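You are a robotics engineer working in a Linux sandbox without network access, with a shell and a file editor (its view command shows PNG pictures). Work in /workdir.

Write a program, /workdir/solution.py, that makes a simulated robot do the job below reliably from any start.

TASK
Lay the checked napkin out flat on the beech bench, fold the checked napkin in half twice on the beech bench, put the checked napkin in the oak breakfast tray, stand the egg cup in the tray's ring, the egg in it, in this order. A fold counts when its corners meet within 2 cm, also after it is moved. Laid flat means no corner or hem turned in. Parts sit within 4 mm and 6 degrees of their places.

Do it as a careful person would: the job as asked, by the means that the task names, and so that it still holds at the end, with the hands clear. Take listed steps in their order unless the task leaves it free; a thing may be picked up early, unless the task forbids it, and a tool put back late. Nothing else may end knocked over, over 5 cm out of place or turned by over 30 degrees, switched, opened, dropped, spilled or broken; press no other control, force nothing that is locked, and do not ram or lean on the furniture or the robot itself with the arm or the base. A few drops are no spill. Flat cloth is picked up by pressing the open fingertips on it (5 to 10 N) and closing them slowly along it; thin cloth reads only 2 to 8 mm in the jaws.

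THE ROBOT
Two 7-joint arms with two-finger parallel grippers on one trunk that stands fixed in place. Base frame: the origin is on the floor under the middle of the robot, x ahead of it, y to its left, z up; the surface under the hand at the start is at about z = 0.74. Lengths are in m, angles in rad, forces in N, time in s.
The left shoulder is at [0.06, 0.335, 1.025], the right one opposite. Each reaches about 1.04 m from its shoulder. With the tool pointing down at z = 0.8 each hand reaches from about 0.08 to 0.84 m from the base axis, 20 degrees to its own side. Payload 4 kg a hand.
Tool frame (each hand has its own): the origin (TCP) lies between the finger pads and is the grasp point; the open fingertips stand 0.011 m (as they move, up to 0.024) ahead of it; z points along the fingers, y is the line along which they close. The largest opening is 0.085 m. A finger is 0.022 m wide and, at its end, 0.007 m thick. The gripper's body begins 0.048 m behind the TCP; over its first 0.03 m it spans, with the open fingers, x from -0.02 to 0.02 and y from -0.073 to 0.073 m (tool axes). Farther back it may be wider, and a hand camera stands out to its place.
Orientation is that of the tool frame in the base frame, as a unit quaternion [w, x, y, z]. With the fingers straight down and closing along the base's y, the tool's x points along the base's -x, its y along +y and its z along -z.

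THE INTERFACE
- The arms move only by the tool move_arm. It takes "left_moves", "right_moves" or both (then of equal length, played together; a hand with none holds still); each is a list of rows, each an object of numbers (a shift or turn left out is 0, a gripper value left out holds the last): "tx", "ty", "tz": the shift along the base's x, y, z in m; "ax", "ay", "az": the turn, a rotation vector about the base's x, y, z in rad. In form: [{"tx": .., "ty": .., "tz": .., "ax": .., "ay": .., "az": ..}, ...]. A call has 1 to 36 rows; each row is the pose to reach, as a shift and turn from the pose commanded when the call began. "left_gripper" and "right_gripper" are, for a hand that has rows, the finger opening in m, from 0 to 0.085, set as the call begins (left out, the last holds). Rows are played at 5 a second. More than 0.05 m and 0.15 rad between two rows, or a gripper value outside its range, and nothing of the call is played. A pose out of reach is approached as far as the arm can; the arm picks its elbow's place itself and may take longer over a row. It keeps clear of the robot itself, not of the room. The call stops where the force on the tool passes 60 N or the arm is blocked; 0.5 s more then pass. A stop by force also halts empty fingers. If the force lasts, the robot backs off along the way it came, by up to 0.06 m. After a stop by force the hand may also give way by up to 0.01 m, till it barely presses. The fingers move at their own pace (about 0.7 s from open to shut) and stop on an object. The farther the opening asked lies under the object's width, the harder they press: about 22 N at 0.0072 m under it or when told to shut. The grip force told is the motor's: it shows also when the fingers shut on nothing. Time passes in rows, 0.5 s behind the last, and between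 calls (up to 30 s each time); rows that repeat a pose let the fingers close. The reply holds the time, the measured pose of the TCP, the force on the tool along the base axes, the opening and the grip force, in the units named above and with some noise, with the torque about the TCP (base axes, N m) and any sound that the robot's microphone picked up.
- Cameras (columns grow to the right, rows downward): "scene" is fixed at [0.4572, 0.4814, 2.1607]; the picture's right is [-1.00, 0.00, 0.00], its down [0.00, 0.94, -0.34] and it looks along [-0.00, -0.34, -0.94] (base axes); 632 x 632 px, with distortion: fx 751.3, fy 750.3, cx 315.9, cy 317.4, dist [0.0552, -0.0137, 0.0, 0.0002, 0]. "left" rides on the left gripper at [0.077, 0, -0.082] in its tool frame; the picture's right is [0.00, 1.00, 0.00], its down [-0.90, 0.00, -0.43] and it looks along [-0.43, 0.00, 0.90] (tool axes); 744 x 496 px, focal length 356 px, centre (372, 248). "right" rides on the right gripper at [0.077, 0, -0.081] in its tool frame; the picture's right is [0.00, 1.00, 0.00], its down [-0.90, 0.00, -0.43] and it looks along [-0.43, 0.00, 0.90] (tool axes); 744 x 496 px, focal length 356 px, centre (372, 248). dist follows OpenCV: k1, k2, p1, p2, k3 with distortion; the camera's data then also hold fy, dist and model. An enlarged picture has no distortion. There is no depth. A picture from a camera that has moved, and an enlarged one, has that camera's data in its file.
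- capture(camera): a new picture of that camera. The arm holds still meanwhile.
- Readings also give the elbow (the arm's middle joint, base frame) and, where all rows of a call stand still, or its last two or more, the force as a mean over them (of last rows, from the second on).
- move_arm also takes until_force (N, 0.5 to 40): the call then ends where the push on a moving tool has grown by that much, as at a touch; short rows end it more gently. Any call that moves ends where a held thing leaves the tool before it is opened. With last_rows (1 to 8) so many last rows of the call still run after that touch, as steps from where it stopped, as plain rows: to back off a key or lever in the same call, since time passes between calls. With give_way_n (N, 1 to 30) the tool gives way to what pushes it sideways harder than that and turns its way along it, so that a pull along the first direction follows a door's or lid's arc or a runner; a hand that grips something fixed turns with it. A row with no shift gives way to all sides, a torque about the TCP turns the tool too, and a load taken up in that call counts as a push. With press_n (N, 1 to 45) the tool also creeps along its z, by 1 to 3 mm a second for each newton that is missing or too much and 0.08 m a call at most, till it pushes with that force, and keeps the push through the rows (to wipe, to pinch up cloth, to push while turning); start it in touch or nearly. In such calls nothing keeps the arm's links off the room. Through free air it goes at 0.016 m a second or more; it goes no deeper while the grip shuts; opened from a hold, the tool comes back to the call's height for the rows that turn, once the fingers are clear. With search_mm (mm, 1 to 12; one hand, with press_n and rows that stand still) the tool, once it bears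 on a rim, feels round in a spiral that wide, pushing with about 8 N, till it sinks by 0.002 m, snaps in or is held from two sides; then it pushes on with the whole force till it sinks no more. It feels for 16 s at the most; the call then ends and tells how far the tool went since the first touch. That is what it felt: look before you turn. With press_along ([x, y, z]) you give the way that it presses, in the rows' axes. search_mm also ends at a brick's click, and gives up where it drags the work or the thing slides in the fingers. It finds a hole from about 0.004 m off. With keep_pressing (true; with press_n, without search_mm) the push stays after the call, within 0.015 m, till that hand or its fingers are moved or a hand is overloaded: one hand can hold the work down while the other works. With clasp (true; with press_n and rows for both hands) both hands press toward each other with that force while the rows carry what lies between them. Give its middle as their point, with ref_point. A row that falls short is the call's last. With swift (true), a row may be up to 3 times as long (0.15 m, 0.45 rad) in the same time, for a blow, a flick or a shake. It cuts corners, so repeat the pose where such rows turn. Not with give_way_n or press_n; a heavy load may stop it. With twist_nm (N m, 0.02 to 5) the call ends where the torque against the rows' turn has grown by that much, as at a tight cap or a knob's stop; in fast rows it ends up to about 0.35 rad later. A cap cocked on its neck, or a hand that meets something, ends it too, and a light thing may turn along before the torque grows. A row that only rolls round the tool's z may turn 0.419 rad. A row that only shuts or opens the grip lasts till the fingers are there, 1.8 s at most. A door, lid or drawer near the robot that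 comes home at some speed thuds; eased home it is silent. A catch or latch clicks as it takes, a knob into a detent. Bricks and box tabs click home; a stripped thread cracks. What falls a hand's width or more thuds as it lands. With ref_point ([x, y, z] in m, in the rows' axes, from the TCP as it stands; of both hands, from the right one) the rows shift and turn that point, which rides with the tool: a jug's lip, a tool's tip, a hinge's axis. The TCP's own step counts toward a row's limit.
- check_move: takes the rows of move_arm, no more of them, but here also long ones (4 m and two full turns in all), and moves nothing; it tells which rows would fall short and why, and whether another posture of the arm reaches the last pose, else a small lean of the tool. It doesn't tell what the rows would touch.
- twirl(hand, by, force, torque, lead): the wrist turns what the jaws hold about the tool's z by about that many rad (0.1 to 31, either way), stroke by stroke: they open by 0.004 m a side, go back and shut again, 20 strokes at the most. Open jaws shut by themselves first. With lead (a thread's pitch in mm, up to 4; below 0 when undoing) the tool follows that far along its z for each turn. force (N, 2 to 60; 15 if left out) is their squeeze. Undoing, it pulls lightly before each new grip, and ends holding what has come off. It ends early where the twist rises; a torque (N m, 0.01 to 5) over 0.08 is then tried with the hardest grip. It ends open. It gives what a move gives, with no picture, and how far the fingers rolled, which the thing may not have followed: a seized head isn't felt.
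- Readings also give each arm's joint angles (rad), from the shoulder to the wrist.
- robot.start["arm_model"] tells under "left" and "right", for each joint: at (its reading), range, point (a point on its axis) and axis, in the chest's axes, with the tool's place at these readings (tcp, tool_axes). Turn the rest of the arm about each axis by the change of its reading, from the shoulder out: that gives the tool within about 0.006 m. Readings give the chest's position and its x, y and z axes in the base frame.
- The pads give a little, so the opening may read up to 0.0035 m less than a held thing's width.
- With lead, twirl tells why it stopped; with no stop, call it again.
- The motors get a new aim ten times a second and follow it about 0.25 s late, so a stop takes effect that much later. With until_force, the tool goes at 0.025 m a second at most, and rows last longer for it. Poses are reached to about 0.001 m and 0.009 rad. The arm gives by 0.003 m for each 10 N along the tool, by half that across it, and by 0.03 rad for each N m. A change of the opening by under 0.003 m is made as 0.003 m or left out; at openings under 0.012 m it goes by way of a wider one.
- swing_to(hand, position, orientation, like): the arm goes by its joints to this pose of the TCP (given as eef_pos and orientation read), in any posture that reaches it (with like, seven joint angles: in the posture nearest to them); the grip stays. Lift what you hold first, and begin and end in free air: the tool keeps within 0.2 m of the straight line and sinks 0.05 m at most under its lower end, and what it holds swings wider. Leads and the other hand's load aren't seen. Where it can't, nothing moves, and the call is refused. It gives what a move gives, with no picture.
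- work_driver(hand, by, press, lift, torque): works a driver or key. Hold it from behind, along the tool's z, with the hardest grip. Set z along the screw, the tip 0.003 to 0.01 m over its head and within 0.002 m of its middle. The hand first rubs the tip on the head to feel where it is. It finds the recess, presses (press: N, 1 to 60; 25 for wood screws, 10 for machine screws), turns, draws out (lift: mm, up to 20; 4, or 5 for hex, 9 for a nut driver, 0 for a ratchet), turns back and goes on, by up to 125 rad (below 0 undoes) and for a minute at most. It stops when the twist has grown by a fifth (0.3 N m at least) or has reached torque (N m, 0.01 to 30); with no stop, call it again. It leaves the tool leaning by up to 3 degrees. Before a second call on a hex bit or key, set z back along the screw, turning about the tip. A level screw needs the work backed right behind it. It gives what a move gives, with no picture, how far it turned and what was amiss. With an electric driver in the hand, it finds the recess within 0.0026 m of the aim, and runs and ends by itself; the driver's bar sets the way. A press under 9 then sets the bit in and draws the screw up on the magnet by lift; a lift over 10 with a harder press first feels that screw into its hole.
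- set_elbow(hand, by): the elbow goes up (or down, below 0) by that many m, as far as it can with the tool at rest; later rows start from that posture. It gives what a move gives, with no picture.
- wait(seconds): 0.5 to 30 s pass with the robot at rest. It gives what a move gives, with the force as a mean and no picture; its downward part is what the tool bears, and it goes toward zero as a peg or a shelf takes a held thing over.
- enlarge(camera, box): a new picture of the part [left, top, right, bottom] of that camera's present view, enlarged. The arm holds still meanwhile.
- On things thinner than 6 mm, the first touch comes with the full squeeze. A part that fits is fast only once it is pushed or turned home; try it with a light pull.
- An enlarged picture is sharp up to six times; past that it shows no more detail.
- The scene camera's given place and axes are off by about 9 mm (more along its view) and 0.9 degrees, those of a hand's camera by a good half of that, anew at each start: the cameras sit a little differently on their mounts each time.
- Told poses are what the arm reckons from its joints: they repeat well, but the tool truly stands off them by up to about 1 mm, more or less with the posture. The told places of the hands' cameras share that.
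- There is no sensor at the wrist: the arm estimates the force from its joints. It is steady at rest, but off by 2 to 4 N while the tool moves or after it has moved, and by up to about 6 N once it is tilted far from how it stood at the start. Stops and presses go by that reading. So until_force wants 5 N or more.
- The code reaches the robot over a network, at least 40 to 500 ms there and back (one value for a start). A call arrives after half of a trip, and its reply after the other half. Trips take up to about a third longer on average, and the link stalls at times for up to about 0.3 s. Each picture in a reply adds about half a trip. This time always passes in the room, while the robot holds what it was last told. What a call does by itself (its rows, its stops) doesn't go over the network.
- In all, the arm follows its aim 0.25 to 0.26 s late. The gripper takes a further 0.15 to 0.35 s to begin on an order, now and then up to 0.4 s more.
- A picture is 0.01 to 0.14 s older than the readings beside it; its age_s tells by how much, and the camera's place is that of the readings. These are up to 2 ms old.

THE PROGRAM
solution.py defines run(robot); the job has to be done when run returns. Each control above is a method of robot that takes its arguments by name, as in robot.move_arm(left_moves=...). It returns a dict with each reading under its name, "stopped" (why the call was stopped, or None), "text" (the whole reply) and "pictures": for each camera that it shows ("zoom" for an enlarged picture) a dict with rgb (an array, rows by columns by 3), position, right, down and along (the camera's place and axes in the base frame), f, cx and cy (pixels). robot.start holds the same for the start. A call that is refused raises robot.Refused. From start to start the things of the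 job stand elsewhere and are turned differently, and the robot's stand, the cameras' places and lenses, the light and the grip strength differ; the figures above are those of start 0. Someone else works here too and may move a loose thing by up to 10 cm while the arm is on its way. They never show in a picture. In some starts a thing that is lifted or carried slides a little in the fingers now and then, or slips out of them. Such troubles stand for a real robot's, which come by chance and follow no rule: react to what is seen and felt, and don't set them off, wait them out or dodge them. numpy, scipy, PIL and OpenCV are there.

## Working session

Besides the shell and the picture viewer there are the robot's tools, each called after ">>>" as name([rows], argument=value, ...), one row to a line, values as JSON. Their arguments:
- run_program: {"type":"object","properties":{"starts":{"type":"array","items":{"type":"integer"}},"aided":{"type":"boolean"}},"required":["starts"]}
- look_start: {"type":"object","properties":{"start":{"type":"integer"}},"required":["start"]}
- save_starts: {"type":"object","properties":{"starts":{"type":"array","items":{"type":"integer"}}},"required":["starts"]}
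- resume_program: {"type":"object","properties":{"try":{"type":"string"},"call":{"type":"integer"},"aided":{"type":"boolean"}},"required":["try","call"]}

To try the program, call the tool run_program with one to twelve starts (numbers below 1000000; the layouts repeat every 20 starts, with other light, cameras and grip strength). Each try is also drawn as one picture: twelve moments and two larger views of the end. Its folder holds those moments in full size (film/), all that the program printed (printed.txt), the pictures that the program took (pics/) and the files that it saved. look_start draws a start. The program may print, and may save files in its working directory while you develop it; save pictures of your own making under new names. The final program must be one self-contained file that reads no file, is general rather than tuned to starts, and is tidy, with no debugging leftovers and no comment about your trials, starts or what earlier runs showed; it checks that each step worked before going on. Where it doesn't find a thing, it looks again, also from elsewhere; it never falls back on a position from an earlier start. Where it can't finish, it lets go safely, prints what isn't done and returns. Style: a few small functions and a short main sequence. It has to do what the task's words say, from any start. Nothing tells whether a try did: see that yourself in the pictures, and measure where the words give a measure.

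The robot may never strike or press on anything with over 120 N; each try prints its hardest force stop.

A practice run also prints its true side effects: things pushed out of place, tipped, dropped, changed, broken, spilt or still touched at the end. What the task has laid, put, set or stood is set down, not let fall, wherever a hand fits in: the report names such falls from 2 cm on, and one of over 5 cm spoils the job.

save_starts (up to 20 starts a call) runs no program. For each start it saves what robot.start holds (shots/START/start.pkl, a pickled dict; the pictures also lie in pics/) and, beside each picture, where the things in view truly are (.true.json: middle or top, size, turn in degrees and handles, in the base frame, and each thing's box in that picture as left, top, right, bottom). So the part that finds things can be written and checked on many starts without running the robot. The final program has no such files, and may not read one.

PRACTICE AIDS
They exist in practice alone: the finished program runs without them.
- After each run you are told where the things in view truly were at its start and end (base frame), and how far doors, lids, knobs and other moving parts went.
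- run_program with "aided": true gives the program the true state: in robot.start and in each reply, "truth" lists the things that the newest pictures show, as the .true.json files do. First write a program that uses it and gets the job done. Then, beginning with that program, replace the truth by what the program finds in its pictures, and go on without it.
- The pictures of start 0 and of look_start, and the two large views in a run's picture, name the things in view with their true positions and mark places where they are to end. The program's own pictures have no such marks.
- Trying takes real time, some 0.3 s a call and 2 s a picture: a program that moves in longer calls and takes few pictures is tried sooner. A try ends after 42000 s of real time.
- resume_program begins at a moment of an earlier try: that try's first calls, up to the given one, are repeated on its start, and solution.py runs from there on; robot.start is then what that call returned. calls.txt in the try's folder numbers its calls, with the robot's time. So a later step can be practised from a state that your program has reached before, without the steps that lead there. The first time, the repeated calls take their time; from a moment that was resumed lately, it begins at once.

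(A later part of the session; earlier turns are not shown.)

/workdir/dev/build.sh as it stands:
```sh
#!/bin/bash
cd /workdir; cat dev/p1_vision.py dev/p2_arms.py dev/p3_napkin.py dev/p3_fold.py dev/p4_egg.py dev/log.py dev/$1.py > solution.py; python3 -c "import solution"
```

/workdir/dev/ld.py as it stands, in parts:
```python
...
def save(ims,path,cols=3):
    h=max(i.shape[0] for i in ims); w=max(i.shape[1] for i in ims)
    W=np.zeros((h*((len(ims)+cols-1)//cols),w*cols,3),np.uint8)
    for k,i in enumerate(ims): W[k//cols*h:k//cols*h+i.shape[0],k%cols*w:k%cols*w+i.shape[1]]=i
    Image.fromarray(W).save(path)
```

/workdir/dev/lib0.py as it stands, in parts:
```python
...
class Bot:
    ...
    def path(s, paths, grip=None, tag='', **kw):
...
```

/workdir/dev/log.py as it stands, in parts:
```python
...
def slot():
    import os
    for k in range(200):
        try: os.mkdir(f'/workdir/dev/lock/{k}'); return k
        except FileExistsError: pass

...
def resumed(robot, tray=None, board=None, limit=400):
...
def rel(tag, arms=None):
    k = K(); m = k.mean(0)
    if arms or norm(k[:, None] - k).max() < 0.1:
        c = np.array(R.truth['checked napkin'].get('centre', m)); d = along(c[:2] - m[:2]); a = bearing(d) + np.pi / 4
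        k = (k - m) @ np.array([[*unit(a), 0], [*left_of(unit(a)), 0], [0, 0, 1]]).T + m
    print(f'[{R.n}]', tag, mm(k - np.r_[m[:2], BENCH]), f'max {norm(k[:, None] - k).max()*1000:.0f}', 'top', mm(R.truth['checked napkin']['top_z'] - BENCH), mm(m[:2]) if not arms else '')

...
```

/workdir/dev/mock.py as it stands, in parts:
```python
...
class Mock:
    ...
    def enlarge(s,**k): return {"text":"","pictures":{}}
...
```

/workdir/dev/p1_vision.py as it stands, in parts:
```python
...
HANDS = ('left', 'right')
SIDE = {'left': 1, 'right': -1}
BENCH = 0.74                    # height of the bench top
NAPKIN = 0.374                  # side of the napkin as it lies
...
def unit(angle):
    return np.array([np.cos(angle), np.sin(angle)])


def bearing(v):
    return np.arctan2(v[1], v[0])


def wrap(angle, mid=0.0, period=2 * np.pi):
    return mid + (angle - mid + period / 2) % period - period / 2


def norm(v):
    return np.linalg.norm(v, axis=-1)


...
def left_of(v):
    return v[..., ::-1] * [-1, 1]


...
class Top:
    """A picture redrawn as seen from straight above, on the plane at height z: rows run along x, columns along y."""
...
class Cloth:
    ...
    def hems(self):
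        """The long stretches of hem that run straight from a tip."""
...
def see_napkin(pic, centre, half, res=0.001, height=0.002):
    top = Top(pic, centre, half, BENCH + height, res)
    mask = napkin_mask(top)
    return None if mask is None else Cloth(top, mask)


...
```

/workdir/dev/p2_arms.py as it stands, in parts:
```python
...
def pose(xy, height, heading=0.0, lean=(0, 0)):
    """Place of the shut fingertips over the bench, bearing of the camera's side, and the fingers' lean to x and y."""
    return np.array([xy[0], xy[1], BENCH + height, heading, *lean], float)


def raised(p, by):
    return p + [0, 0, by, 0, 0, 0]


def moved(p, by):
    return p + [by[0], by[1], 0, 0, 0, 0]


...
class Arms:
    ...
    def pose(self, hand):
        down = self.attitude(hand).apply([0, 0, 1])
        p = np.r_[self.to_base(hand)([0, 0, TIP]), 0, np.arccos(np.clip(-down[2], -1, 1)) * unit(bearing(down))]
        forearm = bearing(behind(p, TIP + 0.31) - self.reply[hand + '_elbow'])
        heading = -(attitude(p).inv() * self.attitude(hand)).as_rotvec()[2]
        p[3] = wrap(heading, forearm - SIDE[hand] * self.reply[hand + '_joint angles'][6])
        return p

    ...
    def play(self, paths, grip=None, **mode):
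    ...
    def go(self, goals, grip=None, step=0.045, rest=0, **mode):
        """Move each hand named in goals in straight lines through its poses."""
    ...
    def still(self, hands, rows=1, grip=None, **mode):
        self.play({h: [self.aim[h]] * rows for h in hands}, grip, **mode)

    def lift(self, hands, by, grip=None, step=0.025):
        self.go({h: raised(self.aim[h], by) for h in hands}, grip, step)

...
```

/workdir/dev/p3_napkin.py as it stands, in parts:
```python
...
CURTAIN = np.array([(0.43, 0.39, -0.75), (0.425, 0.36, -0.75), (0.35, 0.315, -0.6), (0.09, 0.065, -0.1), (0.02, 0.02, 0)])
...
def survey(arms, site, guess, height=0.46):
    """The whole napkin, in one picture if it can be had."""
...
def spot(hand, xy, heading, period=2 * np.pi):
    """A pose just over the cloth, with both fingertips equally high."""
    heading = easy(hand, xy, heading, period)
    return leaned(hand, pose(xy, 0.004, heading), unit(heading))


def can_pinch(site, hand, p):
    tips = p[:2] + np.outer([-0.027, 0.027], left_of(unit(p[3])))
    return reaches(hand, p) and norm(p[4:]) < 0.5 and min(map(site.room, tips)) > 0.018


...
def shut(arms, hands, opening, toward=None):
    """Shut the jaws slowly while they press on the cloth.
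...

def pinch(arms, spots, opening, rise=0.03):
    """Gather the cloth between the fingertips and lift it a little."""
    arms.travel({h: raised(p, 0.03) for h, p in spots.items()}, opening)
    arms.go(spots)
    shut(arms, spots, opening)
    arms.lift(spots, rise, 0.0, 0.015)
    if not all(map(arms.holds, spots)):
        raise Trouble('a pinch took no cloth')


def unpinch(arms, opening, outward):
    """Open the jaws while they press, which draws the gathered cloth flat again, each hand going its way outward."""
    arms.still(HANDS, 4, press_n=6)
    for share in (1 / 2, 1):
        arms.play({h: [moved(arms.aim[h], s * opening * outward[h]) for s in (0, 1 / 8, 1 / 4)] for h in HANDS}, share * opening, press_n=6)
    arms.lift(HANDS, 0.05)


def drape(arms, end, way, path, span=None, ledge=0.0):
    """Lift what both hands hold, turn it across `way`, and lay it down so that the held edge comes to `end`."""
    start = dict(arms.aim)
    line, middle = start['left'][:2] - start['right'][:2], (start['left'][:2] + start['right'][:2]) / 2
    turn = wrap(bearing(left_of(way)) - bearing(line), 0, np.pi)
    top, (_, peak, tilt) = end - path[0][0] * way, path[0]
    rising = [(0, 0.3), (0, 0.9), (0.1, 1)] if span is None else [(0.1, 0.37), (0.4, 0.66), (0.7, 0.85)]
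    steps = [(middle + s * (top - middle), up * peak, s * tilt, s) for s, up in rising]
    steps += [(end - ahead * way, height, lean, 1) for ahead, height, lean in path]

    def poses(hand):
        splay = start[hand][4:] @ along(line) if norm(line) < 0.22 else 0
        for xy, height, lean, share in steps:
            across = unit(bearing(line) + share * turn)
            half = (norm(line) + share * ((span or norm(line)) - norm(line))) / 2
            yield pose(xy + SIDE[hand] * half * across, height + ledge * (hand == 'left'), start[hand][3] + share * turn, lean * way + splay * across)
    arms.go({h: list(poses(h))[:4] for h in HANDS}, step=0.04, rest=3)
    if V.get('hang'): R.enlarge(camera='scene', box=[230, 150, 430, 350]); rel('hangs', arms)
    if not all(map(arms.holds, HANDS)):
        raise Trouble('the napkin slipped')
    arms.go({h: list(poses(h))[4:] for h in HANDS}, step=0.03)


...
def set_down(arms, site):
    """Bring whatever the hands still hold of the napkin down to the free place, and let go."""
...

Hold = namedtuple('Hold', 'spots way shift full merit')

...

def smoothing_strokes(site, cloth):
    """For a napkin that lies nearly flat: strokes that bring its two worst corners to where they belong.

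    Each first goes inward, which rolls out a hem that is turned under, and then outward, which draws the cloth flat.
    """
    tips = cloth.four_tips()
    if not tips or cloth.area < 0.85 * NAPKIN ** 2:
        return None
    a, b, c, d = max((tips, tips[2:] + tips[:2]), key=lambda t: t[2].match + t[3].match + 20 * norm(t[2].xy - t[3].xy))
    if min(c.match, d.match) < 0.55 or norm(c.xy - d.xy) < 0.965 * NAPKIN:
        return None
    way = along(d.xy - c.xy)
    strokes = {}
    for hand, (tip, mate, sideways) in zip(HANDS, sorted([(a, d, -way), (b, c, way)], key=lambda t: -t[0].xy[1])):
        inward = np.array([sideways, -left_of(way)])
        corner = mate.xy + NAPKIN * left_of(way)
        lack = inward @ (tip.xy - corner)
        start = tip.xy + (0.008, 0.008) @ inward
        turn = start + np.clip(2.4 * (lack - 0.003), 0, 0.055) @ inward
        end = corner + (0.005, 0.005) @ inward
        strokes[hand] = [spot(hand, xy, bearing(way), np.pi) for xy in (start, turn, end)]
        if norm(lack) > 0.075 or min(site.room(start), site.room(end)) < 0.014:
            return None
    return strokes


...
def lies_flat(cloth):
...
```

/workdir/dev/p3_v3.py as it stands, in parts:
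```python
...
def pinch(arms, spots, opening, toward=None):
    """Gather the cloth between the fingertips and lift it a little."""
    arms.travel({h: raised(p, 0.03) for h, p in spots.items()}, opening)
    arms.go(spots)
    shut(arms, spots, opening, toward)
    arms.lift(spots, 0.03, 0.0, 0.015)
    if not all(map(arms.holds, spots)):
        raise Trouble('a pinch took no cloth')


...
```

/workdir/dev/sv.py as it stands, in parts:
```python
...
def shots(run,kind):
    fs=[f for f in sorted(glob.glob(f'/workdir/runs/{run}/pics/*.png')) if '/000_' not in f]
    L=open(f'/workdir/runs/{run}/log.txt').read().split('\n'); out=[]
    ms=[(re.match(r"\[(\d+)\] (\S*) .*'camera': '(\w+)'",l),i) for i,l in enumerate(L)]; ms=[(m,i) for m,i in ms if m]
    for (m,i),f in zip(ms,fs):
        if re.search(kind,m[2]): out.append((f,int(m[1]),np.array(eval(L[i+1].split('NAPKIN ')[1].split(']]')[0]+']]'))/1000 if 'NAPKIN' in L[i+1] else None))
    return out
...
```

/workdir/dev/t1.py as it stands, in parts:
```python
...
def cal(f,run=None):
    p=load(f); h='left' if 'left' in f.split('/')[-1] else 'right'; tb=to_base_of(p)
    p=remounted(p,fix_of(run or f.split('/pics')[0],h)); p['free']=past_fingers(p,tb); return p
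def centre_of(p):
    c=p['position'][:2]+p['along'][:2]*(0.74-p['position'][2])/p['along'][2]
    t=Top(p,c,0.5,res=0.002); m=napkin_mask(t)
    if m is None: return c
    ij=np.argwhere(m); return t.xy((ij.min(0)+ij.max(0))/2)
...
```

```bash
cd /workdir; for r in runs/064_* ; do echo "== $r"; grep -v "^bare\|^   up" $r/printed.txt | sed 's/stopped in row [0-9]* //; s/the held thing left the tool.*/SLIP/; s/FOLD 1.*/FOLD/' | grep -v "^TROUBLE (" | cut -c1-120 | awk '{print} /FOLD/{exit}' | head -14; done
```

```text
== runs/064_start60
variant 0.013 a
[7] t=21 seen 0.27    corner
[32] t=79 seen 0.55    hem
[45] t=109 seen 0.92 m0.45 [323 365 373 364] h-0.85 | 0.91 [358 298 354 375] 0.76    smooth
[52] t=125 seen 0.96 m0.69 [350 367 372 367] h-0.60 | 0.95 [360 321 367 372] 0.761    smooth
[59] t=140 seen 0.96 m0.70 [350 367 370 373] h-0.82 | 0.96 [362 322 374 371] 0.761    hem
[72] t=169 seen 0.94 m0.35 [372 360 316 373] h-0.97 | 0.93 [343 373 372 314] 0.761    smooth
[79] t=185 seen 0.98 m0.34 [369 357 375 375] h0.79 | 0.98 [353 368 374 355] 0.747    smooth
[86] t=200 seen 0.99 m0.26 [374 373 359 374] h0.82 | 0.99 [358 371 375 354] 0.747    hem
[99] t=228 seen 0.92 m0.23 [315 367 360 374] h-0.06 | 0.92 [342 296 369 357] 0.763    hem
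[112] t=257 seen 0.97 m0.35 [370 357 350 374] h-0.01 | 0.96 [353 370 370 335] 0.752    smooth
[119] t=271 seen 0.99 m0.82 [369 375 372 374] h0.89 | 0.99 [363 368 373 367] 0.751 [135] t=306 seen 0.50   FOLD
== runs/064_start61
variant 0.009 b
[6] t=14 seen 0.32    corner
[31] t=83 seen 0.57    hem
[44] t=116 seen 0.90 m0.41 [320 362 375 368] h-0.96 | 0.9 [359 297 361 376] 0.763    smooth
[51] t=133 seen 0.95 m0.60 [347 366 375 368] h0.01 | 0.96 [359 319 368 376] 0.764    smooth
[58] t=149 seen 0.95 m0.63 [348 366 374 372] h-0.07 | 0.94 [360 318 372 374] 0.764    hem
[71] t=183 seen 0.97 m0.09 [375 360 350 372] h0.43 | 0.97 [361 374 372 353] 0.752    smooth
[78] t=200 seen 0.99 m0.74 [371 365 371 375] h0.79 | 1.0 [365 371 376 373] 0.747 [94] t=238 seen 0.50   FOLD
== runs/064_start62
variant 0.013 c
[6] t=13 seen 0.26    corner
[31] t=78 seen 0.62    hem
[44] t=110 seen 0.95 m0.03 [348 366 372 367] h0.06 | 0.95 [365 347 364 375] 0.753    smooth
[51] t=126 seen 0.98 m0.79 [379 373 369 364] h0.84 | 0.99 [374 377 365 372] 0.747 [67] t=164 seen 0.50   FOLD
== runs/064_start63
variant 0.009 a
[6] t=14 seen 0.29    corner
[31] t=84 seen 0.57    part hem
[44] t=118 seen 0.58    hem
[57] t=153 seen 0.92 | 0.91 [367 347 301 359] 0.759    hem
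[70] t=186 seen 0.96 m0.10 [335 364 372 375] h-0.20 | 0.95 [335 357 353 369] 0.756    hem
[83] t=220 seen 0.90 m0.26 [372 365 311 371] h0.58 | 0.88 [367 337 310 371] 0.765    hem
[96] t=256 seen 0.90 | 0.9 [345 345 315 351] 0.76    corner
[122] t=325 seen 0.30    corner
[147] t=392 seen 0.57 END time limit
== runs/064_start64
variant 0.013 b
[6] t=14 seen 0.22   [25] ['pinch', 'lift', 'go'] (left hand): SLIP
[34] t=95 seen 0.36 TROUBLE a pinch took no cloth
[60] t=169 seen 0.25    corner
[85] t=238 seen 0.24    corner
[110] t=310 seen 0.63    part hem
[123] t=346 seen 0.56 END time limit
== runs/064_start65
variant 0.009 c
[6] t=12 seen 0.28 TROUBLE a pinch took no cloth
[32] t=67 seen 0.19    corner
[57] t=120 seen 0.37    part hem
[70] t=148 seen 0.71    hem
[83] t=177 seen 0.88 m0.07 [327 341 372 333] h-0.92 | 0.88 [325 330 338 337] 0.774    hem
[96] t=206 seen 0.84   [105] ['hang_flat', 'drape', 'go'] (left hand): SLIP
[112] t=240 seen 0.20    corner
[137] t=304 seen 0.45    corner
[162] t=362 seen 0.66 END time limit
== runs/064_start66
variant 0.013 a
[6] t=14 seen 0.26    corner
[31] t=82 seen 0.65    part hem
[44] t=115 seen 0.65    part hem
[57] t=150 seen 0.74    hem
[70] t=185 seen 0.89 m0.00 [363 365 317 357] h-0.97 | 0.86 [364 349 323 344] 0.768    hem
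[83] t=219 seen 0.92 m0.25 [334 366 367 344] h-0.98 | 0.9 [338 340 365 361] 0.762    hem
[96] t=253 seen 0.92 m0.12 [363 373 337 332] h-0.98 | 0.91 [369 325 337 368] 0.763    smooth
[105] t=273 seen 0.95 m0.07 [351 373 374 362] h-0.78 | 0.94 [357 358 370 371] 0.764   [114] ['spread', 'open_out', 'go']
[118] t=301 seen 0.63    hem
[131] t=335 seen 0.88 m0.06 [360 372 332 323] h-0.43 | 0.86 [361 316 328 367] 0.768    hem
[144] t=368 seen 0.87 m0.08 [329 367 348 330] h-0.92 | 0.86 [329 297 336 368] 0.768    hem
END time limit
== runs/064_start67
variant 0.009 b
[6] t=12 seen 0.28    corner
[31] t=72 seen 0.68    hem
[44] t=100 seen 0.91 | 0.9 [310 329 361 363] 0.763    hem
[57] t=130 seen 0.82    hem
[70] t=159 seen 0.79    hem
[83] t=189 seen 0.79    part hem
[96] t=218 seen 0.86    corner
[122] t=277 seen 0.65    part hem
[135] t=305 seen 0.80    part hem
[148] t=334 seen 0.71    corner
[174] t=394 seen 0.64 END time limit
== runs/064_start68
variant 0.013 c
[6] t=12 seen 0.31    corner
[31] t=72 seen 0.60    part hem
[44] t=100 seen 0.85    hem
[57] t=130 seen 0.90 m0.00 [318 331 373 356] h-0.88 | 0.9 [319 351 360 331] 0.767    hem
[70] t=158 seen 0.95 m0.03 [374 367 344 370] h0.38 | 0.95 [371 366 339 366] 0.757    smooth
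[77] t=173 seen 0.99 m0.80 [369 372 375 373] h0.90 | 0.99 [367 370 370 371] 0.755 [93] t=207 seen 0.51   FOLD
== runs/064_start69
variant 0.009 a
[7] t=22 seen 0.32    corner
[32] t=81 seen 0.61    hem
[45] t=112 seen 0.92 m0.16 [317 364 371 353] h-0.97 | 0.91 [361 294 351 377] 0.766    smooth
[52] t=128 seen 0.96 m0.62 [347 365 370 366] h-0.95 | 0.96 [357 324 366 376] 0.764    smooth
[59] t=143 seen 0.96 m0.41 [344 363 370 372] h-0.95 | 0.96 [359 319 374 375] 0.765    hem
[72] t=175 seen 0.93 m0.13 [376 346 336 354] h-0.90 | 0.93 [352 372 353 342] 0.761    smooth
[79] t=190 seen 0.98 m0.66 [375 364 372 361] h0.60 | 0.98 [367 370 362 372] 0.751    smooth
[86] t=207 seen 1.00 m0.73 [374 367 374 371] h0.78 | 1.0 [371 369 372 374] 0.747 [102] t=247 seen 0.50   FOLD
== runs/064_start70
variant 0.013 b
[6] t=14 seen 0.27    corner
[31] t=73 seen 0.62    hem
[44] t=106 seen 0.87 m0.55 [323 337 373 370] h-0.96 | 0.86 [329 314 365 374] 0.765    hem
[57] t=139 seen 0.97 m0.31 [373 372 343 374] h0.14 | 0.97 [367 373 372 346] 0.753    smooth
[64] t=155 seen 1.00 m0.84 [370 375 376 375] h0.89 | 1.0 [374 370 375 377] 0.746 [80] t=193 seen 0.51   FOLD
== runs/064_start71
variant 0.009 c
[9] t=25 seen 0.28    corner
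[34] t=92 seen 0.56   [35] ['pinch', 'travel', 'go']  ['left hand out of reach, approached as far as the arm can: row 14
TROUBLE a hand fell short of its place
[39] t=109 seen 0.56   [40] ['pinch', 'travel', 'go']  ['left hand out of reach, approached as far as the arm can: row 1
TROUBLE a hand fell short of its place
  [41] ['set_down', 'lift', 'go']  ['left hand out of reach, approached as far as the arm can: row 1 (row 1: the arm wou
[44] t=126 seen 0.56   [45] ['pinch', 'travel', 'go']  ['left hand out of reach, approached as far as the arm can: row 1
TROUBLE a hand fell short of its place
  [46] ['set_down', 'lift', 'go']  ['left hand out of reach, approached as far as the arm can: row 1 (row 1: the arm wou
[49] t=143 seen 0.56   [50] ['pinch', 'travel', 'go']  ['left hand out of reach, approached as far as the arm can: row 1
TROUBLE a hand fell short of its place
  [51] ['set_down', 'lift', 'go']  ['left hand out of reach, approached as far as the arm can: row 1 (row 1: the arm wou
[54] t=160 seen 0.56   [55] ['pinch', 'travel', 'go']  ['left hand out of reach, approached as far as the arm can: row 1
```

```bash
cd /workdir; cp dev/p3_napkin.py dev/p3_v6.py; python3 - <<'E'
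import re
s=open('dev/p3_napkin.py').read()
s=s.replace('''def pinch(arms, spots, opening, rise=0.03):''','''def pinch(arms, spots, opening, rise=0.03, toward=None):''').replace("    shut(arms, spots, opening)\n","    shut(arms, spots, opening, toward)\n")
s=s.replace("    if V.get('hang'): R.enlarge(camera='scene', box=[230, 150, 430, 350]); rel('hangs', arms)\n","")
a=s.index("def unpinch"); b=s.index("def drape")
s=s[:a]+'''def unpinch(arms, opening, shifts):
    """Open the jaws while they press and while each hand makes its shift, which draws the gathered cloth flat again."""
    arms.still(HANDS, 4, press_n=6)
    for share in (1 / 2, 1):
        arms.play({h: [moved(arms.aim[h], s * shifts[h]) for s in (0, 1 / 6, 1 / 3, 1 / 2)] for h in HANDS}, share * opening, press_n=6)
    arms.lift(HANDS, 0.05)


'''+s[b:]
a=s.index("Hold = namedtuple"); b=s.index("def smoothing_strokes")
s=s[:a]+'''Hold = namedtuple('Hold', 'spots inward way shift full merit')


V = dict(pinch='along', tuck=0.02, pull=0.008)
NIP = 0.04                      # opening of the jaws for the pinch at a corner


def hem_holds(site, cloth):
    """The ways in which both hands can take a hem near its ends."""
    for hem in cloth.hems():
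        length = norm(hem.ends[1] - hem.ends[0])
        a, b, turn = {'across': (0.015, 0.033, 0), 'diag': (0.025, 0.025, np.pi / 4), 'along': (0.034, 0.016, np.pi / 2)}[V['pinch']]
        places = [(xy + a * sense * way + b * left_of(way), unit(bearing(left_of(way)) - sense * turn), left_of(way))
                  for xy, way, sense in zip(hem.ends, hem.ways, (hem.sense, -hem.sense))]
        for side in (1, -1):
            (left, _, body), (right, _, _) = places[::side]
            line = left - right
            spots = {h: spot(h, xy, wrap(bearing(left_of(jaws)), bearing(line) - np.pi / 2 + 0.5 * SIDE[h] * (turn == 0) * (1 if length < 0.3 else -1), np.pi)) for h, (xy, jaws, _) in zip(HANDS, places[::side])}
            if line[1] > -0.04 and all(can_pinch(site, h, p) for h, p in spots.items()):
                full = length > 0.335
                yield Hold(spots, {h: p[1] for h, p in zip(HANDS, places[::side])}, np.sign(body @ left_of(line)), side * max(0, NAPKIN - length) / 2, full,
                           hem.clean + 2 * full + 10 * min(length, 0.36) + line[1])


def hang_flat(arms, site, hold):
    """Lift the napkin by a hem and lay it down like a curtain, the same face up."""
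    pinch(arms, hold.spots, NIP, toward=hold.inward)
    span = norm(arms.aim['left'][:2] - arms.aim['right'][:2]) - 0.002
    way = np.array([hold.way, 0])
    drape(arms, site.middle + (NAPKIN / 2 - 0.03) * way + (0, hold.shift), way, CURTAIN * [1, 1, hold.way < 0], span)
    jaws = {h: left_of(unit(arms.aim[h][3])) for h in HANDS}
    outward = {h: jaws[h] * np.sign(jaws[h] @ (way + (0, SIDE[h]))) for h in HANDS}
    ends = {h: pose(arms.aim[h][:2] + 0.03 * way, 0.003, arms.aim[h][3]) for h in HANDS}
    arms.go({h: [raised(p, 0.014), raised(moved(p, -0.6 * V['tuck'] * outward[h]), 0.004), moved(p, -V['tuck'] * outward[h])] for h, p in ends.items()}, step=0.015)
    unpinch(arms, NIP, {h: (NIP / 2 + V['tuck']) * outward[h] + V['pull'] * (way + (0, 0.4 * SIDE[h])) for h in HANDS})


'''+s[b:]
open('dev/p3_napkin.py','w').write(s)
E
cat > dev/x41.py <<'E'

def run(robot):
    arms, site = resumed(robot, limit=420); k = slot()
    V.update([dict(pinch='along', tuck=0.02), dict(pinch='across', tuck=0.02), dict(pinch='diag', tuck=0.025)][k % 3]); print(V)
    try:
        for i in range(5):
            cloth = survey(arms, site, site.middle); print('FLAT' if lies_flat(cloth) else '')
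            hold = max(hem_holds(site, cloth), key=lambda h: h.merit, default=None)
            if i == 4 or not hold: break
            try: hang_flat(arms, site, hold)
            except Trouble as e: print('TROUBLE', e); set_down(arms, site)
    except (Trouble, SystemError) as e: print('END', e)
E
rm -rf dev/lock; mkdir dev/lock; dev/build.sh x41
```

```text
(no output)
```

>>> resume_program(try="065_start89", call=81, aided=true)

```text
start 89: the program ran to its end; ended at 363 s after 69 calls; force stops 0; side effects: none; picture: runs/192_start89/film.png
truly, at the start (base frame, m): checked napkin middle [0.645, -0.366, 0.758], its own corners [[0.687, -0.331, 0.741], [0.738, -0.406, 0.743], [0.624, -0.445, 0.74], [0.543, -0.239, 0.741]], 31% lying open; beech bench top [0.635, 0.09, 0.74], turned -90.0 degrees; oak breakfast tray top [0.493, 0.27, 0.746], turned -90.0 degrees; egg cup middle [0.345, -0.441, 0.771], turned 4.0 degrees; boiled egg middle [0.344, -0.361, 0.777], turned -2.0 degrees; egg board middle [0.343, -0.406, 0.752], turned -2.0 degrees; oak breakfast tray middle [0.455, 0.27, 0.751], turned -90.0 degrees
truly, at the end (base frame, m): checked napkin middle [0.514, -0.096, 0.741], its own corners [[0.332, -0.287, 0.743], [0.328, 0.081, 0.741], [0.695, 0.097, 0.741], [0.699, -0.271, 0.741]], 97% lying open; beech bench top [0.635, 0.09, 0.74], turned -90.0 degrees; oak breakfast tray top [0.493, 0.27, 0.746], turned -90.0 degrees; egg cup middle [0.345, -0.441, 0.771], turned 4.0 degrees; boiled egg middle [0.344, -0.361, 0.777], turned -2.0 degrees; oak breakfast tray middle [0.455, 0.27, 0.751], turned -90.0 degrees
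{'pinch': 'along', 'tuck': 0.02, 'pull': 0.008}
[5] t=211 seen 0.99 m0.76 [377 373 372 369] h0.79 | 0.99 [372 377 372 374] 0.747 FLAT
[21] t=249 seen 0.99 m0.75 [371 373 373 371] h0.78 | 0.99 [373 370 371 376] 0.747 FLAT
[37] t=288 seen 0.98 m0.78 [366 375 374 371] h0.82 | 1.0 [374 365 372 376] 0.749 FLAT
[53] t=326 seen 0.97 m0.74 [356 372 374 371] h0.30 | 0.97 [373 356 371 377] 0.753 
[69] t=363 seen 0.98 m0.27 [368 367 367 368] h0.40 | 0.97 [367 368 367 368] 0.752
```

>>> resume_program(try="065_start89", call=81, aided=true)

```text
start 89: the program ran to its end; ended at 350 s after 62 calls; force stops 0; side effects: napkin is still touched; picture: runs/193_start89/film.png
truly, at the start (base frame, m): checked napkin middle [0.645, -0.366, 0.758], its own corners [[0.687, -0.331, 0.741], [0.738, -0.406, 0.743], [0.624, -0.445, 0.74], [0.543, -0.239, 0.741]], 31% lying open; beech bench top [0.635, 0.09, 0.74], turned -90.0 degrees; oak breakfast tray top [0.493, 0.27, 0.746], turned -90.0 degrees; egg cup middle [0.345, -0.441, 0.771], turned 4.0 degrees; boiled egg middle [0.344, -0.361, 0.777], turned -2.0 degrees; egg board middle [0.343, -0.406, 0.752], turned -2.0 degrees; oak breakfast tray middle [0.455, 0.27, 0.751], turned -90.0 degrees
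truly, at the end (base frame, m): checked napkin middle [0.584, -0.131, 0.837], its own corners [[0.439, -0.261, 0.95], [0.384, -0.095, 0.741], [0.701, 0.061, 0.741], [0.775, -0.112, 0.964]], 51% lying open; beech bench top [0.635, 0.09, 0.74], turned -90.0 degrees; oak breakfast tray top [0.493, 0.27, 0.746], turned -90.0 degrees; egg cup middle [0.345, -0.441, 0.771], turned 4.0 degrees; egg board middle [0.343, -0.406, 0.752], turned -2.0 degrees
{'pinch': 'across', 'tuck': 0.02, 'pull': 0.008}
[5] t=211 seen 0.99 m0.76 [378 373 372 370] h0.80 | 0.99 [372 377 372 374] 0.747 FLAT
[21] t=251 seen 1.00 m0.80 [378 374 371 372] h0.84 | 0.98 [374 377 375 373] 0.746 FLAT
[37] t=290 seen 1.00 m0.20 [382 372 372 358] h0.80 | 1.0 [371 363 357 374] 0.746 
[53] t=329 seen 0.98 m0.20 [382 377 368 362] h-0.96 | 0.97 [375 362 360 370] 0.757 
  [61] ['hang_flat', 'drape', 'go'] stopped in row 9 (left hand): the arm was blocked (arm near the other  ['stops so far: 1']
TROUBLE stopped in row 9 (left hand): the arm was blocked (arm near the other arm); the commanded pose is now the measured one
  [62] ['set_down', 'go']  ['left hand out of reach, approached as far as the arm can: row 1 (row 1: the arm would meet the other arm; short by 0.013 m and 0.0 rad)', 'stops so far: 1']
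END a hand fell short of its place
```

>>> resume_program(try="065_start89", call=81, aided=true)

```text
start 89: the program ran to its end; ended at 341 s after 65 calls; force stops 0; side effects: none; picture: runs/194_start89/film.png
truly, at the start (base frame, m): checked napkin middle [0.645, -0.366, 0.758], its own corners [[0.687, -0.331, 0.741], [0.738, -0.406, 0.743], [0.624, -0.445, 0.74], [0.543, -0.239, 0.741]], 31% lying open; beech bench top [0.635, 0.09, 0.74], turned -90.0 degrees; oak breakfast tray top [0.493, 0.27, 0.746], turned -90.0 degrees; egg cup middle [0.345, -0.441, 0.771], turned 4.0 degrees; boiled egg middle [0.344, -0.361, 0.777], turned -2.0 degrees; egg board middle [0.343, -0.406, 0.752], turned -2.0 degrees; oak breakfast tray middle [0.455, 0.27, 0.751], turned -90.0 degrees
truly, at the end (base frame, m): checked napkin middle [0.458, -0.079, 0.741], its own corners [[0.276, -0.254, 0.742], [0.285, 0.108, 0.743], [0.633, 0.096, 0.741], [0.617, -0.254, 0.741]], 96% lying open; beech bench top [0.635, 0.09, 0.74], turned -90.0 degrees; oak breakfast tray top [0.493, 0.27, 0.746], turned -90.0 degrees; egg cup middle [0.345, -0.441, 0.771], turned 4.0 degrees; boiled egg middle [0.344, -0.361, 0.777], turned -2.0 degrees; oak breakfast tray middle [0.455, 0.27, 0.751], turned -90.0 degrees
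{'pinch': 'diag', 'tuck': 0.025, 'pull': 0.008}
[5] t=211 seen 0.99 m0.77 [378 374 373 370] h0.79 | 0.99 [372 377 372 374] 0.747 FLAT
[21] t=248 seen 0.98 m0.62 [366 366 372 361] h0.73 | 0.98 [369 368 364 374] 0.756 
TROUBLE a pinch took no cloth
[35] t=275 seen 0.97 m0.21 [365 353 354 350] h-0.20 | 0.97 [358 365 355 361] 0.754 
[51] t=313 seen 0.98 m0.28 [365 354 364 350] h0.02 | 0.97 [360 363 353 370] 0.759 
TROUBLE a pinch took no cloth
[65] t=340 seen 0.96 m0.06 [366 339 336 346] h0.12 | 0.96 [341 362 348 350] 0.76
```

```bash
cd /workdir; N=0,9 SZ=300 python3 dev/sv.py 5 0.26 survey $(ls runs | tail -3)
```

```text
(no output)
```

View /tmp/a.png

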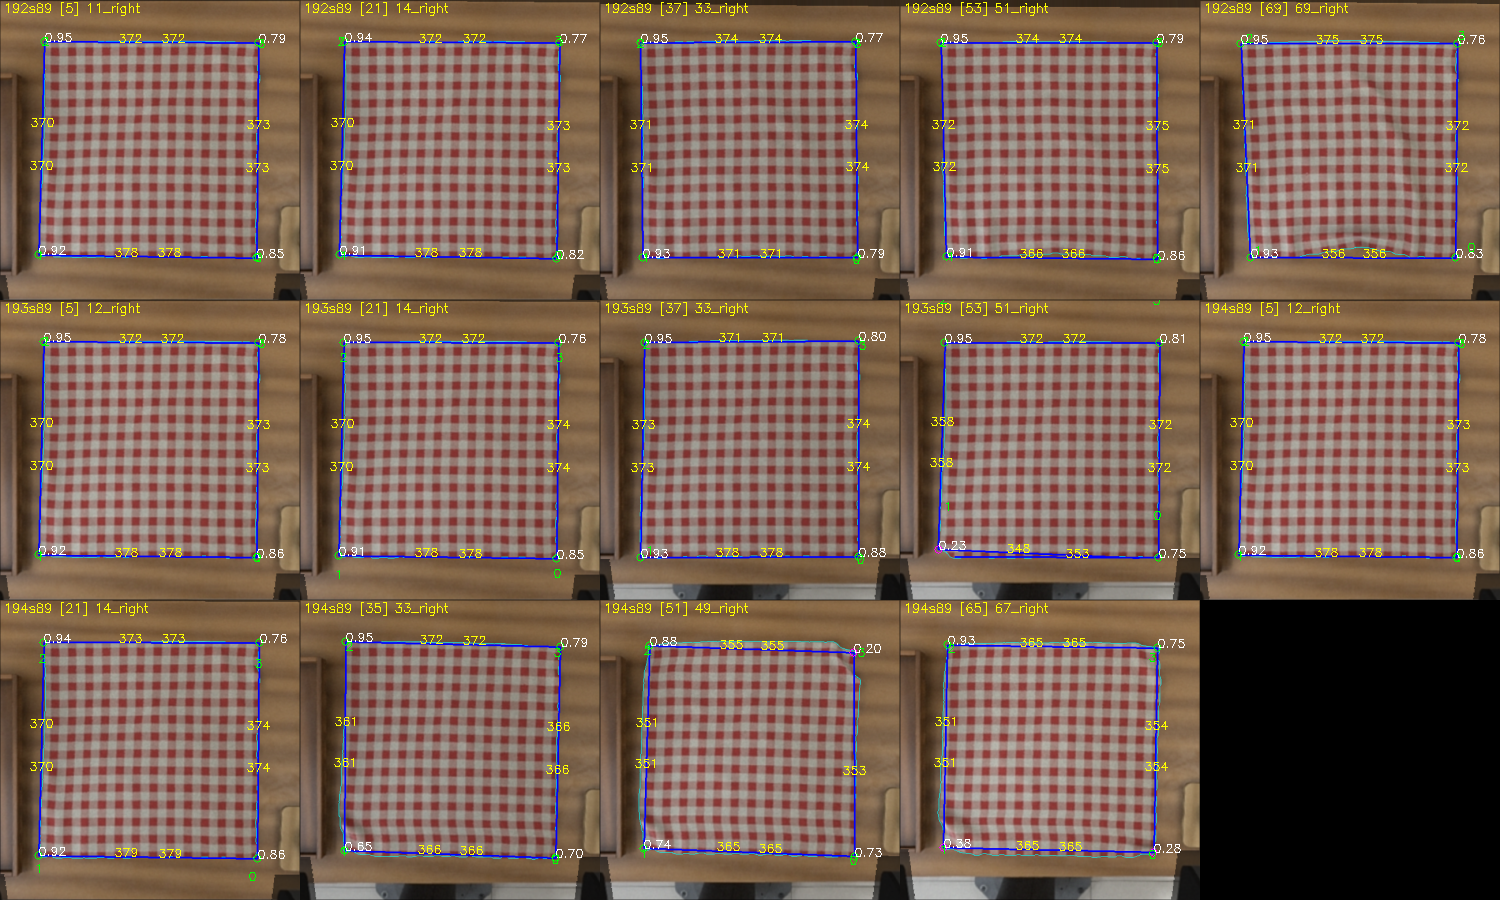

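```bash
cd /workdir; for r in 192 193 194; do tail -2 runs/${r}_start89/log.txt | grep -o "t=[0-9.]* real=[0-9]*"; ls -l --time-style=full-iso runs/${r}_start89 | awk '{print $7,$9}' | tr '\n' ' '; echo; done; ls runs/192_start89/pics | tr '\n' ' '; uptime
```

```text
t=362.6 real=453
  00:00:00.000000000 calls.txt 23:07:53.568925445 film 00:00:00.000000000 film.png 23:07:39.684924938 log.txt 23:07:39.670390646 pics 23:07:39.896924945 printed.txt 22:50:05.015868309 solution.py 
t=349.8 real=366
  00:00:00.000000000 calls.txt 23:14:33.260940053 film 00:00:00.000000000 film.png 23:14:11.812939269 log.txt 23:13:25.096675187 pics 23:14:11.812939269 printed.txt 23:08:05.080617182 solution.py 
t=340.2 real=343
  00:00:00.000000000 calls.txt 23:20:37.648953371 film 00:00:00.000000000 film.png 23:20:26.036952947 log.txt 23:20:26.027005128 pics 23:20:26.180952952 printed.txt 23:14:41.748940364 solution.py 
108_right.json 108_right.png 110_left.json 110_left.png 111_right.json 111_right.png 114_right.json 114_right.png 133_right.json 133_right.png 151_right.json 151_right.png 169_right.json 169_right.png 187_right.json 187_right.png  00:03:12 up 1 day,  7:20,  0 users,  load average: 0.00, 0.00, 0.00
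```

```bash
cd /workdir; for r in runs/065_* ; do echo $r $(stat -c %y $r/solution.py | cut -c12-19) $(stat -c %y $r/log.txt | cut -c12-19) $(grep -o "t=[0-9.]* real=[0-9]*" $r/log.txt | tail -1); done; sed -i 's/for (m,i),f in zip(ms,fs):/for (m,i),f in zip(ms,fs[len(fs)-len(ms):]):/' dev/sv.py; sed -i "s#fs=\[f for f in sorted(glob.glob(f'/workdir/runs/{run}/pics/\*.png'))#fs=[f for f in sorted(glob.glob(f'/workdir/runs/{run}/pics/*.png'),key=lambda f:int(f.split('/')[-1].split('_')[0]))#" dev/sv.py; grep -n "fs=" dev/sv.py; cut -c1-110 runs/192_start89/log.txt | grep -v NAPKIN | sed -n 5,22p
```

```text
runs/065_start100 14:57:09 15:59:31 t=372.7 real=3740
runs/065_start101 14:57:06 15:44:20 t=203.2 real=2833
runs/065_start102 14:56:14 16:03:24 t=373.4 real=4028
runs/065_start110 14:56:13 16:08:15 t=373.2 real=4320
runs/065_start114 14:56:13 15:53:32 t=320.6 real=3437
runs/065_start80 14:56:13 15:55:02 t=375.6 real=3526
runs/065_start81 14:56:13 15:59:39 t=372.8 real=3804
runs/065_start82 14:56:58 15:58:23 t=373.5 real=3684
runs/065_start87 14:57:00 16:03:51 t=373.6 real=4011
runs/065_start89 14:56:13 15:55:26 t=373.4 real=3551
runs/065_start90 14:57:08 15:57:02 t=370.7 real=3593
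runs/065_start94 14:57:10 15:40:35 t=209.7 real=2604
5:    fs=[f for f in sorted(glob.glob(f'/workdir/runs/{run}/pics/*.png'),key=lambda f:int(f.split('/')[-1].split('_')[0])) if '/000_' not in f]
[5] survey>look_at>look t=210.7 real=6 {'camera': 'right'}  
[6] pinch>travel>go t=216.2 real=10 {'left_moves': 16, 'right_moves': 16, 'left_gripper': 0.04, 'right_gripper
[7] hang_flat>pinch>go t=217.2 real=11 {'left_moves': 1, 'right_moves': 1}  l [0.3301, 0.0749, 0.768] F[-0.3, 
[8] pinch>shut>still t=218.8 real=16 {'left_moves': 4, 'right_moves': 4, 'press_n': 9}  l [0.3304, 0.0749, 0.7
[9] hang_flat>pinch>shut t=220.7 real=23 {'left_moves': 2, 'right_moves': 2, 'press_n': 9, 'left_gripper': 0.0
[10] hang_flat>pinch>shut t=222.4 real=28 {'left_moves': 2, 'right_moves': 2, 'press_n': 9, 'left_gripper': 0.
[11] hang_flat>pinch>shut t=224.2 real=36 {'left_moves': 2, 'right_moves': 2, 'press_n': 9, 'left_gripper': 0.
[12] pinch>lift>go t=225.7 real=44 {'left_moves': 3, 'right_moves': 3, 'left_gripper': 0.0, 'right_gripper': 0
[13] hang_flat>drape>go t=230.6 real=66 {'left_moves': 20, 'right_moves': 20}  l [0.7634, 0.0527, 1.1475] F[2.
[14] hang_flat>drape>go t=235.9 real=90 {'left_moves': 22, 'right_moves': 22}  l [0.3696, 0.0527, 0.7841] F[0.
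[15] hang_flat>go t=237.8 real=99 {'left_moves': 6, 'right_moves': 6}  l [0.3394, 0.0321, 0.7671] F[0.9, 0.5, 
[16] hang_flat>unpinch>still t=239.5 real=106 {'left_moves': 4, 'right_moves': 4, 'press_n': 6}  l [0.3396, 0.
[17] hang_flat>unpinch t=241.5 real=113 {'left_moves': 4, 'right_moves': 4, 'press_n': 6, 'left_gripper': 0.02
[18] hang_flat>unpinch t=243.6 real=122 {'left_moves': 4, 'right_moves': 4, 'press_n': 6, 'left_gripper': 0.04
[19] unpinch>lift>go t=245.0 real=125 {'left_moves': 3, 'right_moves': 3}  l [0.3323, 0.0753, 0.8114] F[-0.6, 
[20] look_at>travel>go t=249.0 real=128 {'left_moves': 16, 'right_moves': 16, 'left_gripper': 0.085, 'right_gr
[21] survey>look_at>look t=249.0 real=129 {'camera': 'right'}  
[22] pinch>travel>go t=254.3 real=133 {'left_moves': 16, 'right_moves': 16, 'left_gripper': 0.04, 'right_gripp
```

```bash
cd /workdir; cat dev/t1.py; for r in runs/1[6-9]*; do [ -d $r/pics ] && grep -H "^TRAY" $r/printed.txt | cut -c1-120; done
```

```text
import sys; sys.path.insert(0,'/workdir/dev')
from p1_vision import *; from ld import *
import pickle, os
def to_base_of(pic):
    A=axes(pic); ty=A[0]; tx=-0.9026*A[1]-0.4305*A[2]; tz=np.cross(tx,ty)
    T=np.array([tx,ty,tz]); o=pic['position']-np.array([0.077,0,-0.0815])@T
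    return lambda p: o+p@T
FIX={}
def fix_of(run,h):
    if (run,h) not in FIX:
        p=load(sorted(glob.glob(f'{run}/pics/*_{h}.png'))[0]); FIX[run,h]=mount_error(p,to_base_of(p))
    return FIX[run,h]
def cal(f,run=None):
    p=load(f); h='left' if 'left' in f.split('/')[-1] else 'right'; tb=to_base_of(p)
    p=remounted(p,fix_of(run or f.split('/pics')[0],h)); p['free']=past_fingers(p,tb); return p
def centre_of(p):
    c=p['position'][:2]+p['along'][:2]*(0.74-p['position'][2])/p['along'][2]
    t=Top(p,c,0.5,res=0.002); m=napkin_mask(t)
    if m is None: return c
    ij=np.argwhere(m); return t.xy((ij.min(0)+ij.max(0))/2)
def draw(c,label,size=380):
    t=c.top; im=(t.rgb*(0.45+0.55*t.seen[...,None])).astype(np.uint8); P=lambda xy: tuple(((xy-t.origin)/t.res)[::-1].round().astype(int).tolist())
    im=np.ascontiguousarray(im); cv2.polylines(im,[np.array([P(e) for e in c.edge])],True,(0,255,255),1)
    for h in c.hems(): cv2.line(im,P(h.ends[0]),P(h.ends[1]),(0,0,255),2)
    im=np.ascontiguousarray(im[::-1,::-1]); n=len(im); k=size/n; im=cv2.resize(im,(size,size),interpolation=cv2.INTER_AREA); Q=lambda xy: tuple(int(k*(n-1-v)) for v in P(xy))
    for k_ in c.tips: cv2.circle(im,Q(k_.xy),4,(0,255,0) if k_.match>0.62 else (255,0,255),1); cv2.putText(im,f'{k_.match:.2f}',Q(k_.xy),0,0.4,(255,255,255),1)
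    for h in c.hems(): cv2.putText(im,f'{norm(h.ends[0]-h.ends[1])*1000:.0f}',Q(0.6*h.ends[0]+0.4*h.ends[1]+[0,0.02]),0,0.4,(255,255,0),1)
    cv2.putText(im,label,(3,12),0,0.42,(255,255,0),1); return im
if __name__=='__main__':
    ims=[]
    for f in sys.argv[3:]:
        p=cal(f); c=see_napkin(p,centre_of(p),float(sys.argv[2]))
        if c: ims.append(draw(c,f.replace('/pics','')[5:-4]))
    save(ims,'/tmp/a.png',int(sys.argv[1]))
```

```bash
cd /workdir; for r in runs/1[5-9]*; do grep -H "TRAY" $r/printed.txt | sed 's/.*runs.//; s/printed.txt.*TRAY//' | cut -c1-110 | sed "s/$/ $(ls $r/pics 2>/dev/null | wc -l)/"; done | tail -30
```

```text
151_start89/ box [209 215] fill 0.90 match [0.26, 0.78, 0.24, 0.35] pairs [25] [403 177 11|423 187 9|422 189 1 28
152_start114/ box [197 199] fill 0.95 match [0.13, 0.74, 0.5, 0.28] pairs [29] [350 280 8|375 293 9|352 280 22 28
153_start89/ box [199 204] fill 0.93 match [0.31, 0.64, 0.17, 0.12] pairs [5] [409 178 8|405 175 9|406 177 10| 18
154_start114/ box [203 205] fill 0.93 match [0.18, 0.33, 0.48, 0.3] pairs [23] [364 276 7|380 259 7|375 268 10 18
155_start89/ box [198 204] fill 0.93 match [0.47, 0.76, 0.1, 0.08] pairs [5] [410 178 8|406 175 8|407 177 10|4 18
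156_start114/ box [203 228] fill 0.89 match [0.22, 0.44, 0.15, 0.4] pairs [37] [353 276 8|356 246 24|340 276 1 18
157_start100/ box [219 219] fill 0.83 match [0.12, 0.56, 0.07, 0.21] pairs [59] [423 226 9|424 227 10|401 280  28
158_start80/ box [206 215] fill 0.87 match [0.24, 0.24, 0.27, 0.18] pairs [48] [438 210 22|437 207 7|441 206 7 28
159_start89/ box [199 204] fill 0.93 match [0.15, 0.62, 0.02, 0.24] pairs [5] [407 178 8|403 176 9|403 179 10| 18
160_start114/ box [196 202] fill 0.95 match [0.11, 0.39, 0.27, 0.12] pairs [7] [354 279 8|349 274 7|349 278 9| 18
181_start89/ box [198 203] fill 0.94 match [0.37, 0.77, 0.18, 0.14] pairs [6] [409 178 8|403 176 9|404 178 10| 22
182_start114/ box [197 206] fill 0.93 match [0.3, 0.36, 0.05, 0.1] pairs [6] [354 280 8|350 275 7|350 279 9|35 22
183_start100/ box [197 204] fill 0.93 match [0.07, 0.84, 0.4, 0.16] pairs [8] [456 230 7|453 226 8|451 231 10| 32
184_start80/ box [203 212] fill 0.89 match [0.06, 0.48, 0.61, 0.12] pairs [12] [452 227 13|447 236 7|452 235 7 32
190_start114/ box [197 204] fill 0.93 match [0.1, 0.37, 0.42, 0.21] pairs [6] [353 278 8|352 272 7|351 277 10| 22
191_start89/ box [197 203] fill 0.95 match [0.26, 0.75, 0.01, 0.15] pairs [5] [408 178 8|404 175 8|404 177 9|4 22
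```

```bash
cd /workdir; cat > dev/t7.py <<'E'
import sys; sys.path.insert(0,'/workdir/dev')
from sv import *
ims=[]
for run in sys.argv[1:]:
    f,n,K=shots(run,'survey')[-1]; p=cal(f); c=see_napkin(p,centre_of(p),0.15,height=0.012)
    t=Top(p,c.centre,0.125,BENCH+0.012,0.00066); im=np.ascontiguousarray(np.clip(t.rgb*1.4,0,255).astype(np.uint8)[::-1,::-1]); n=len(im)
    for j,k in enumerate(K): cv2.circle(im,tuple(int(n-1-v) for v in ((k[:2]-t.origin)/t.res)[::-1]),2,(0,255,0),1)
    cv2.putText(im,f'{run} {norm(K[:,None]-K).max()*1000:.0f}',(3,12),0,0.45,(255,255,0),1); ims.append(im)
save(ims,'/tmp/a.png',4)
E
python3 dev/t7.py 151_start89 152_start114 154_start114 156_start114 158_start80 183_start100 184_start80 191_start89
```

```text
(no output)
```

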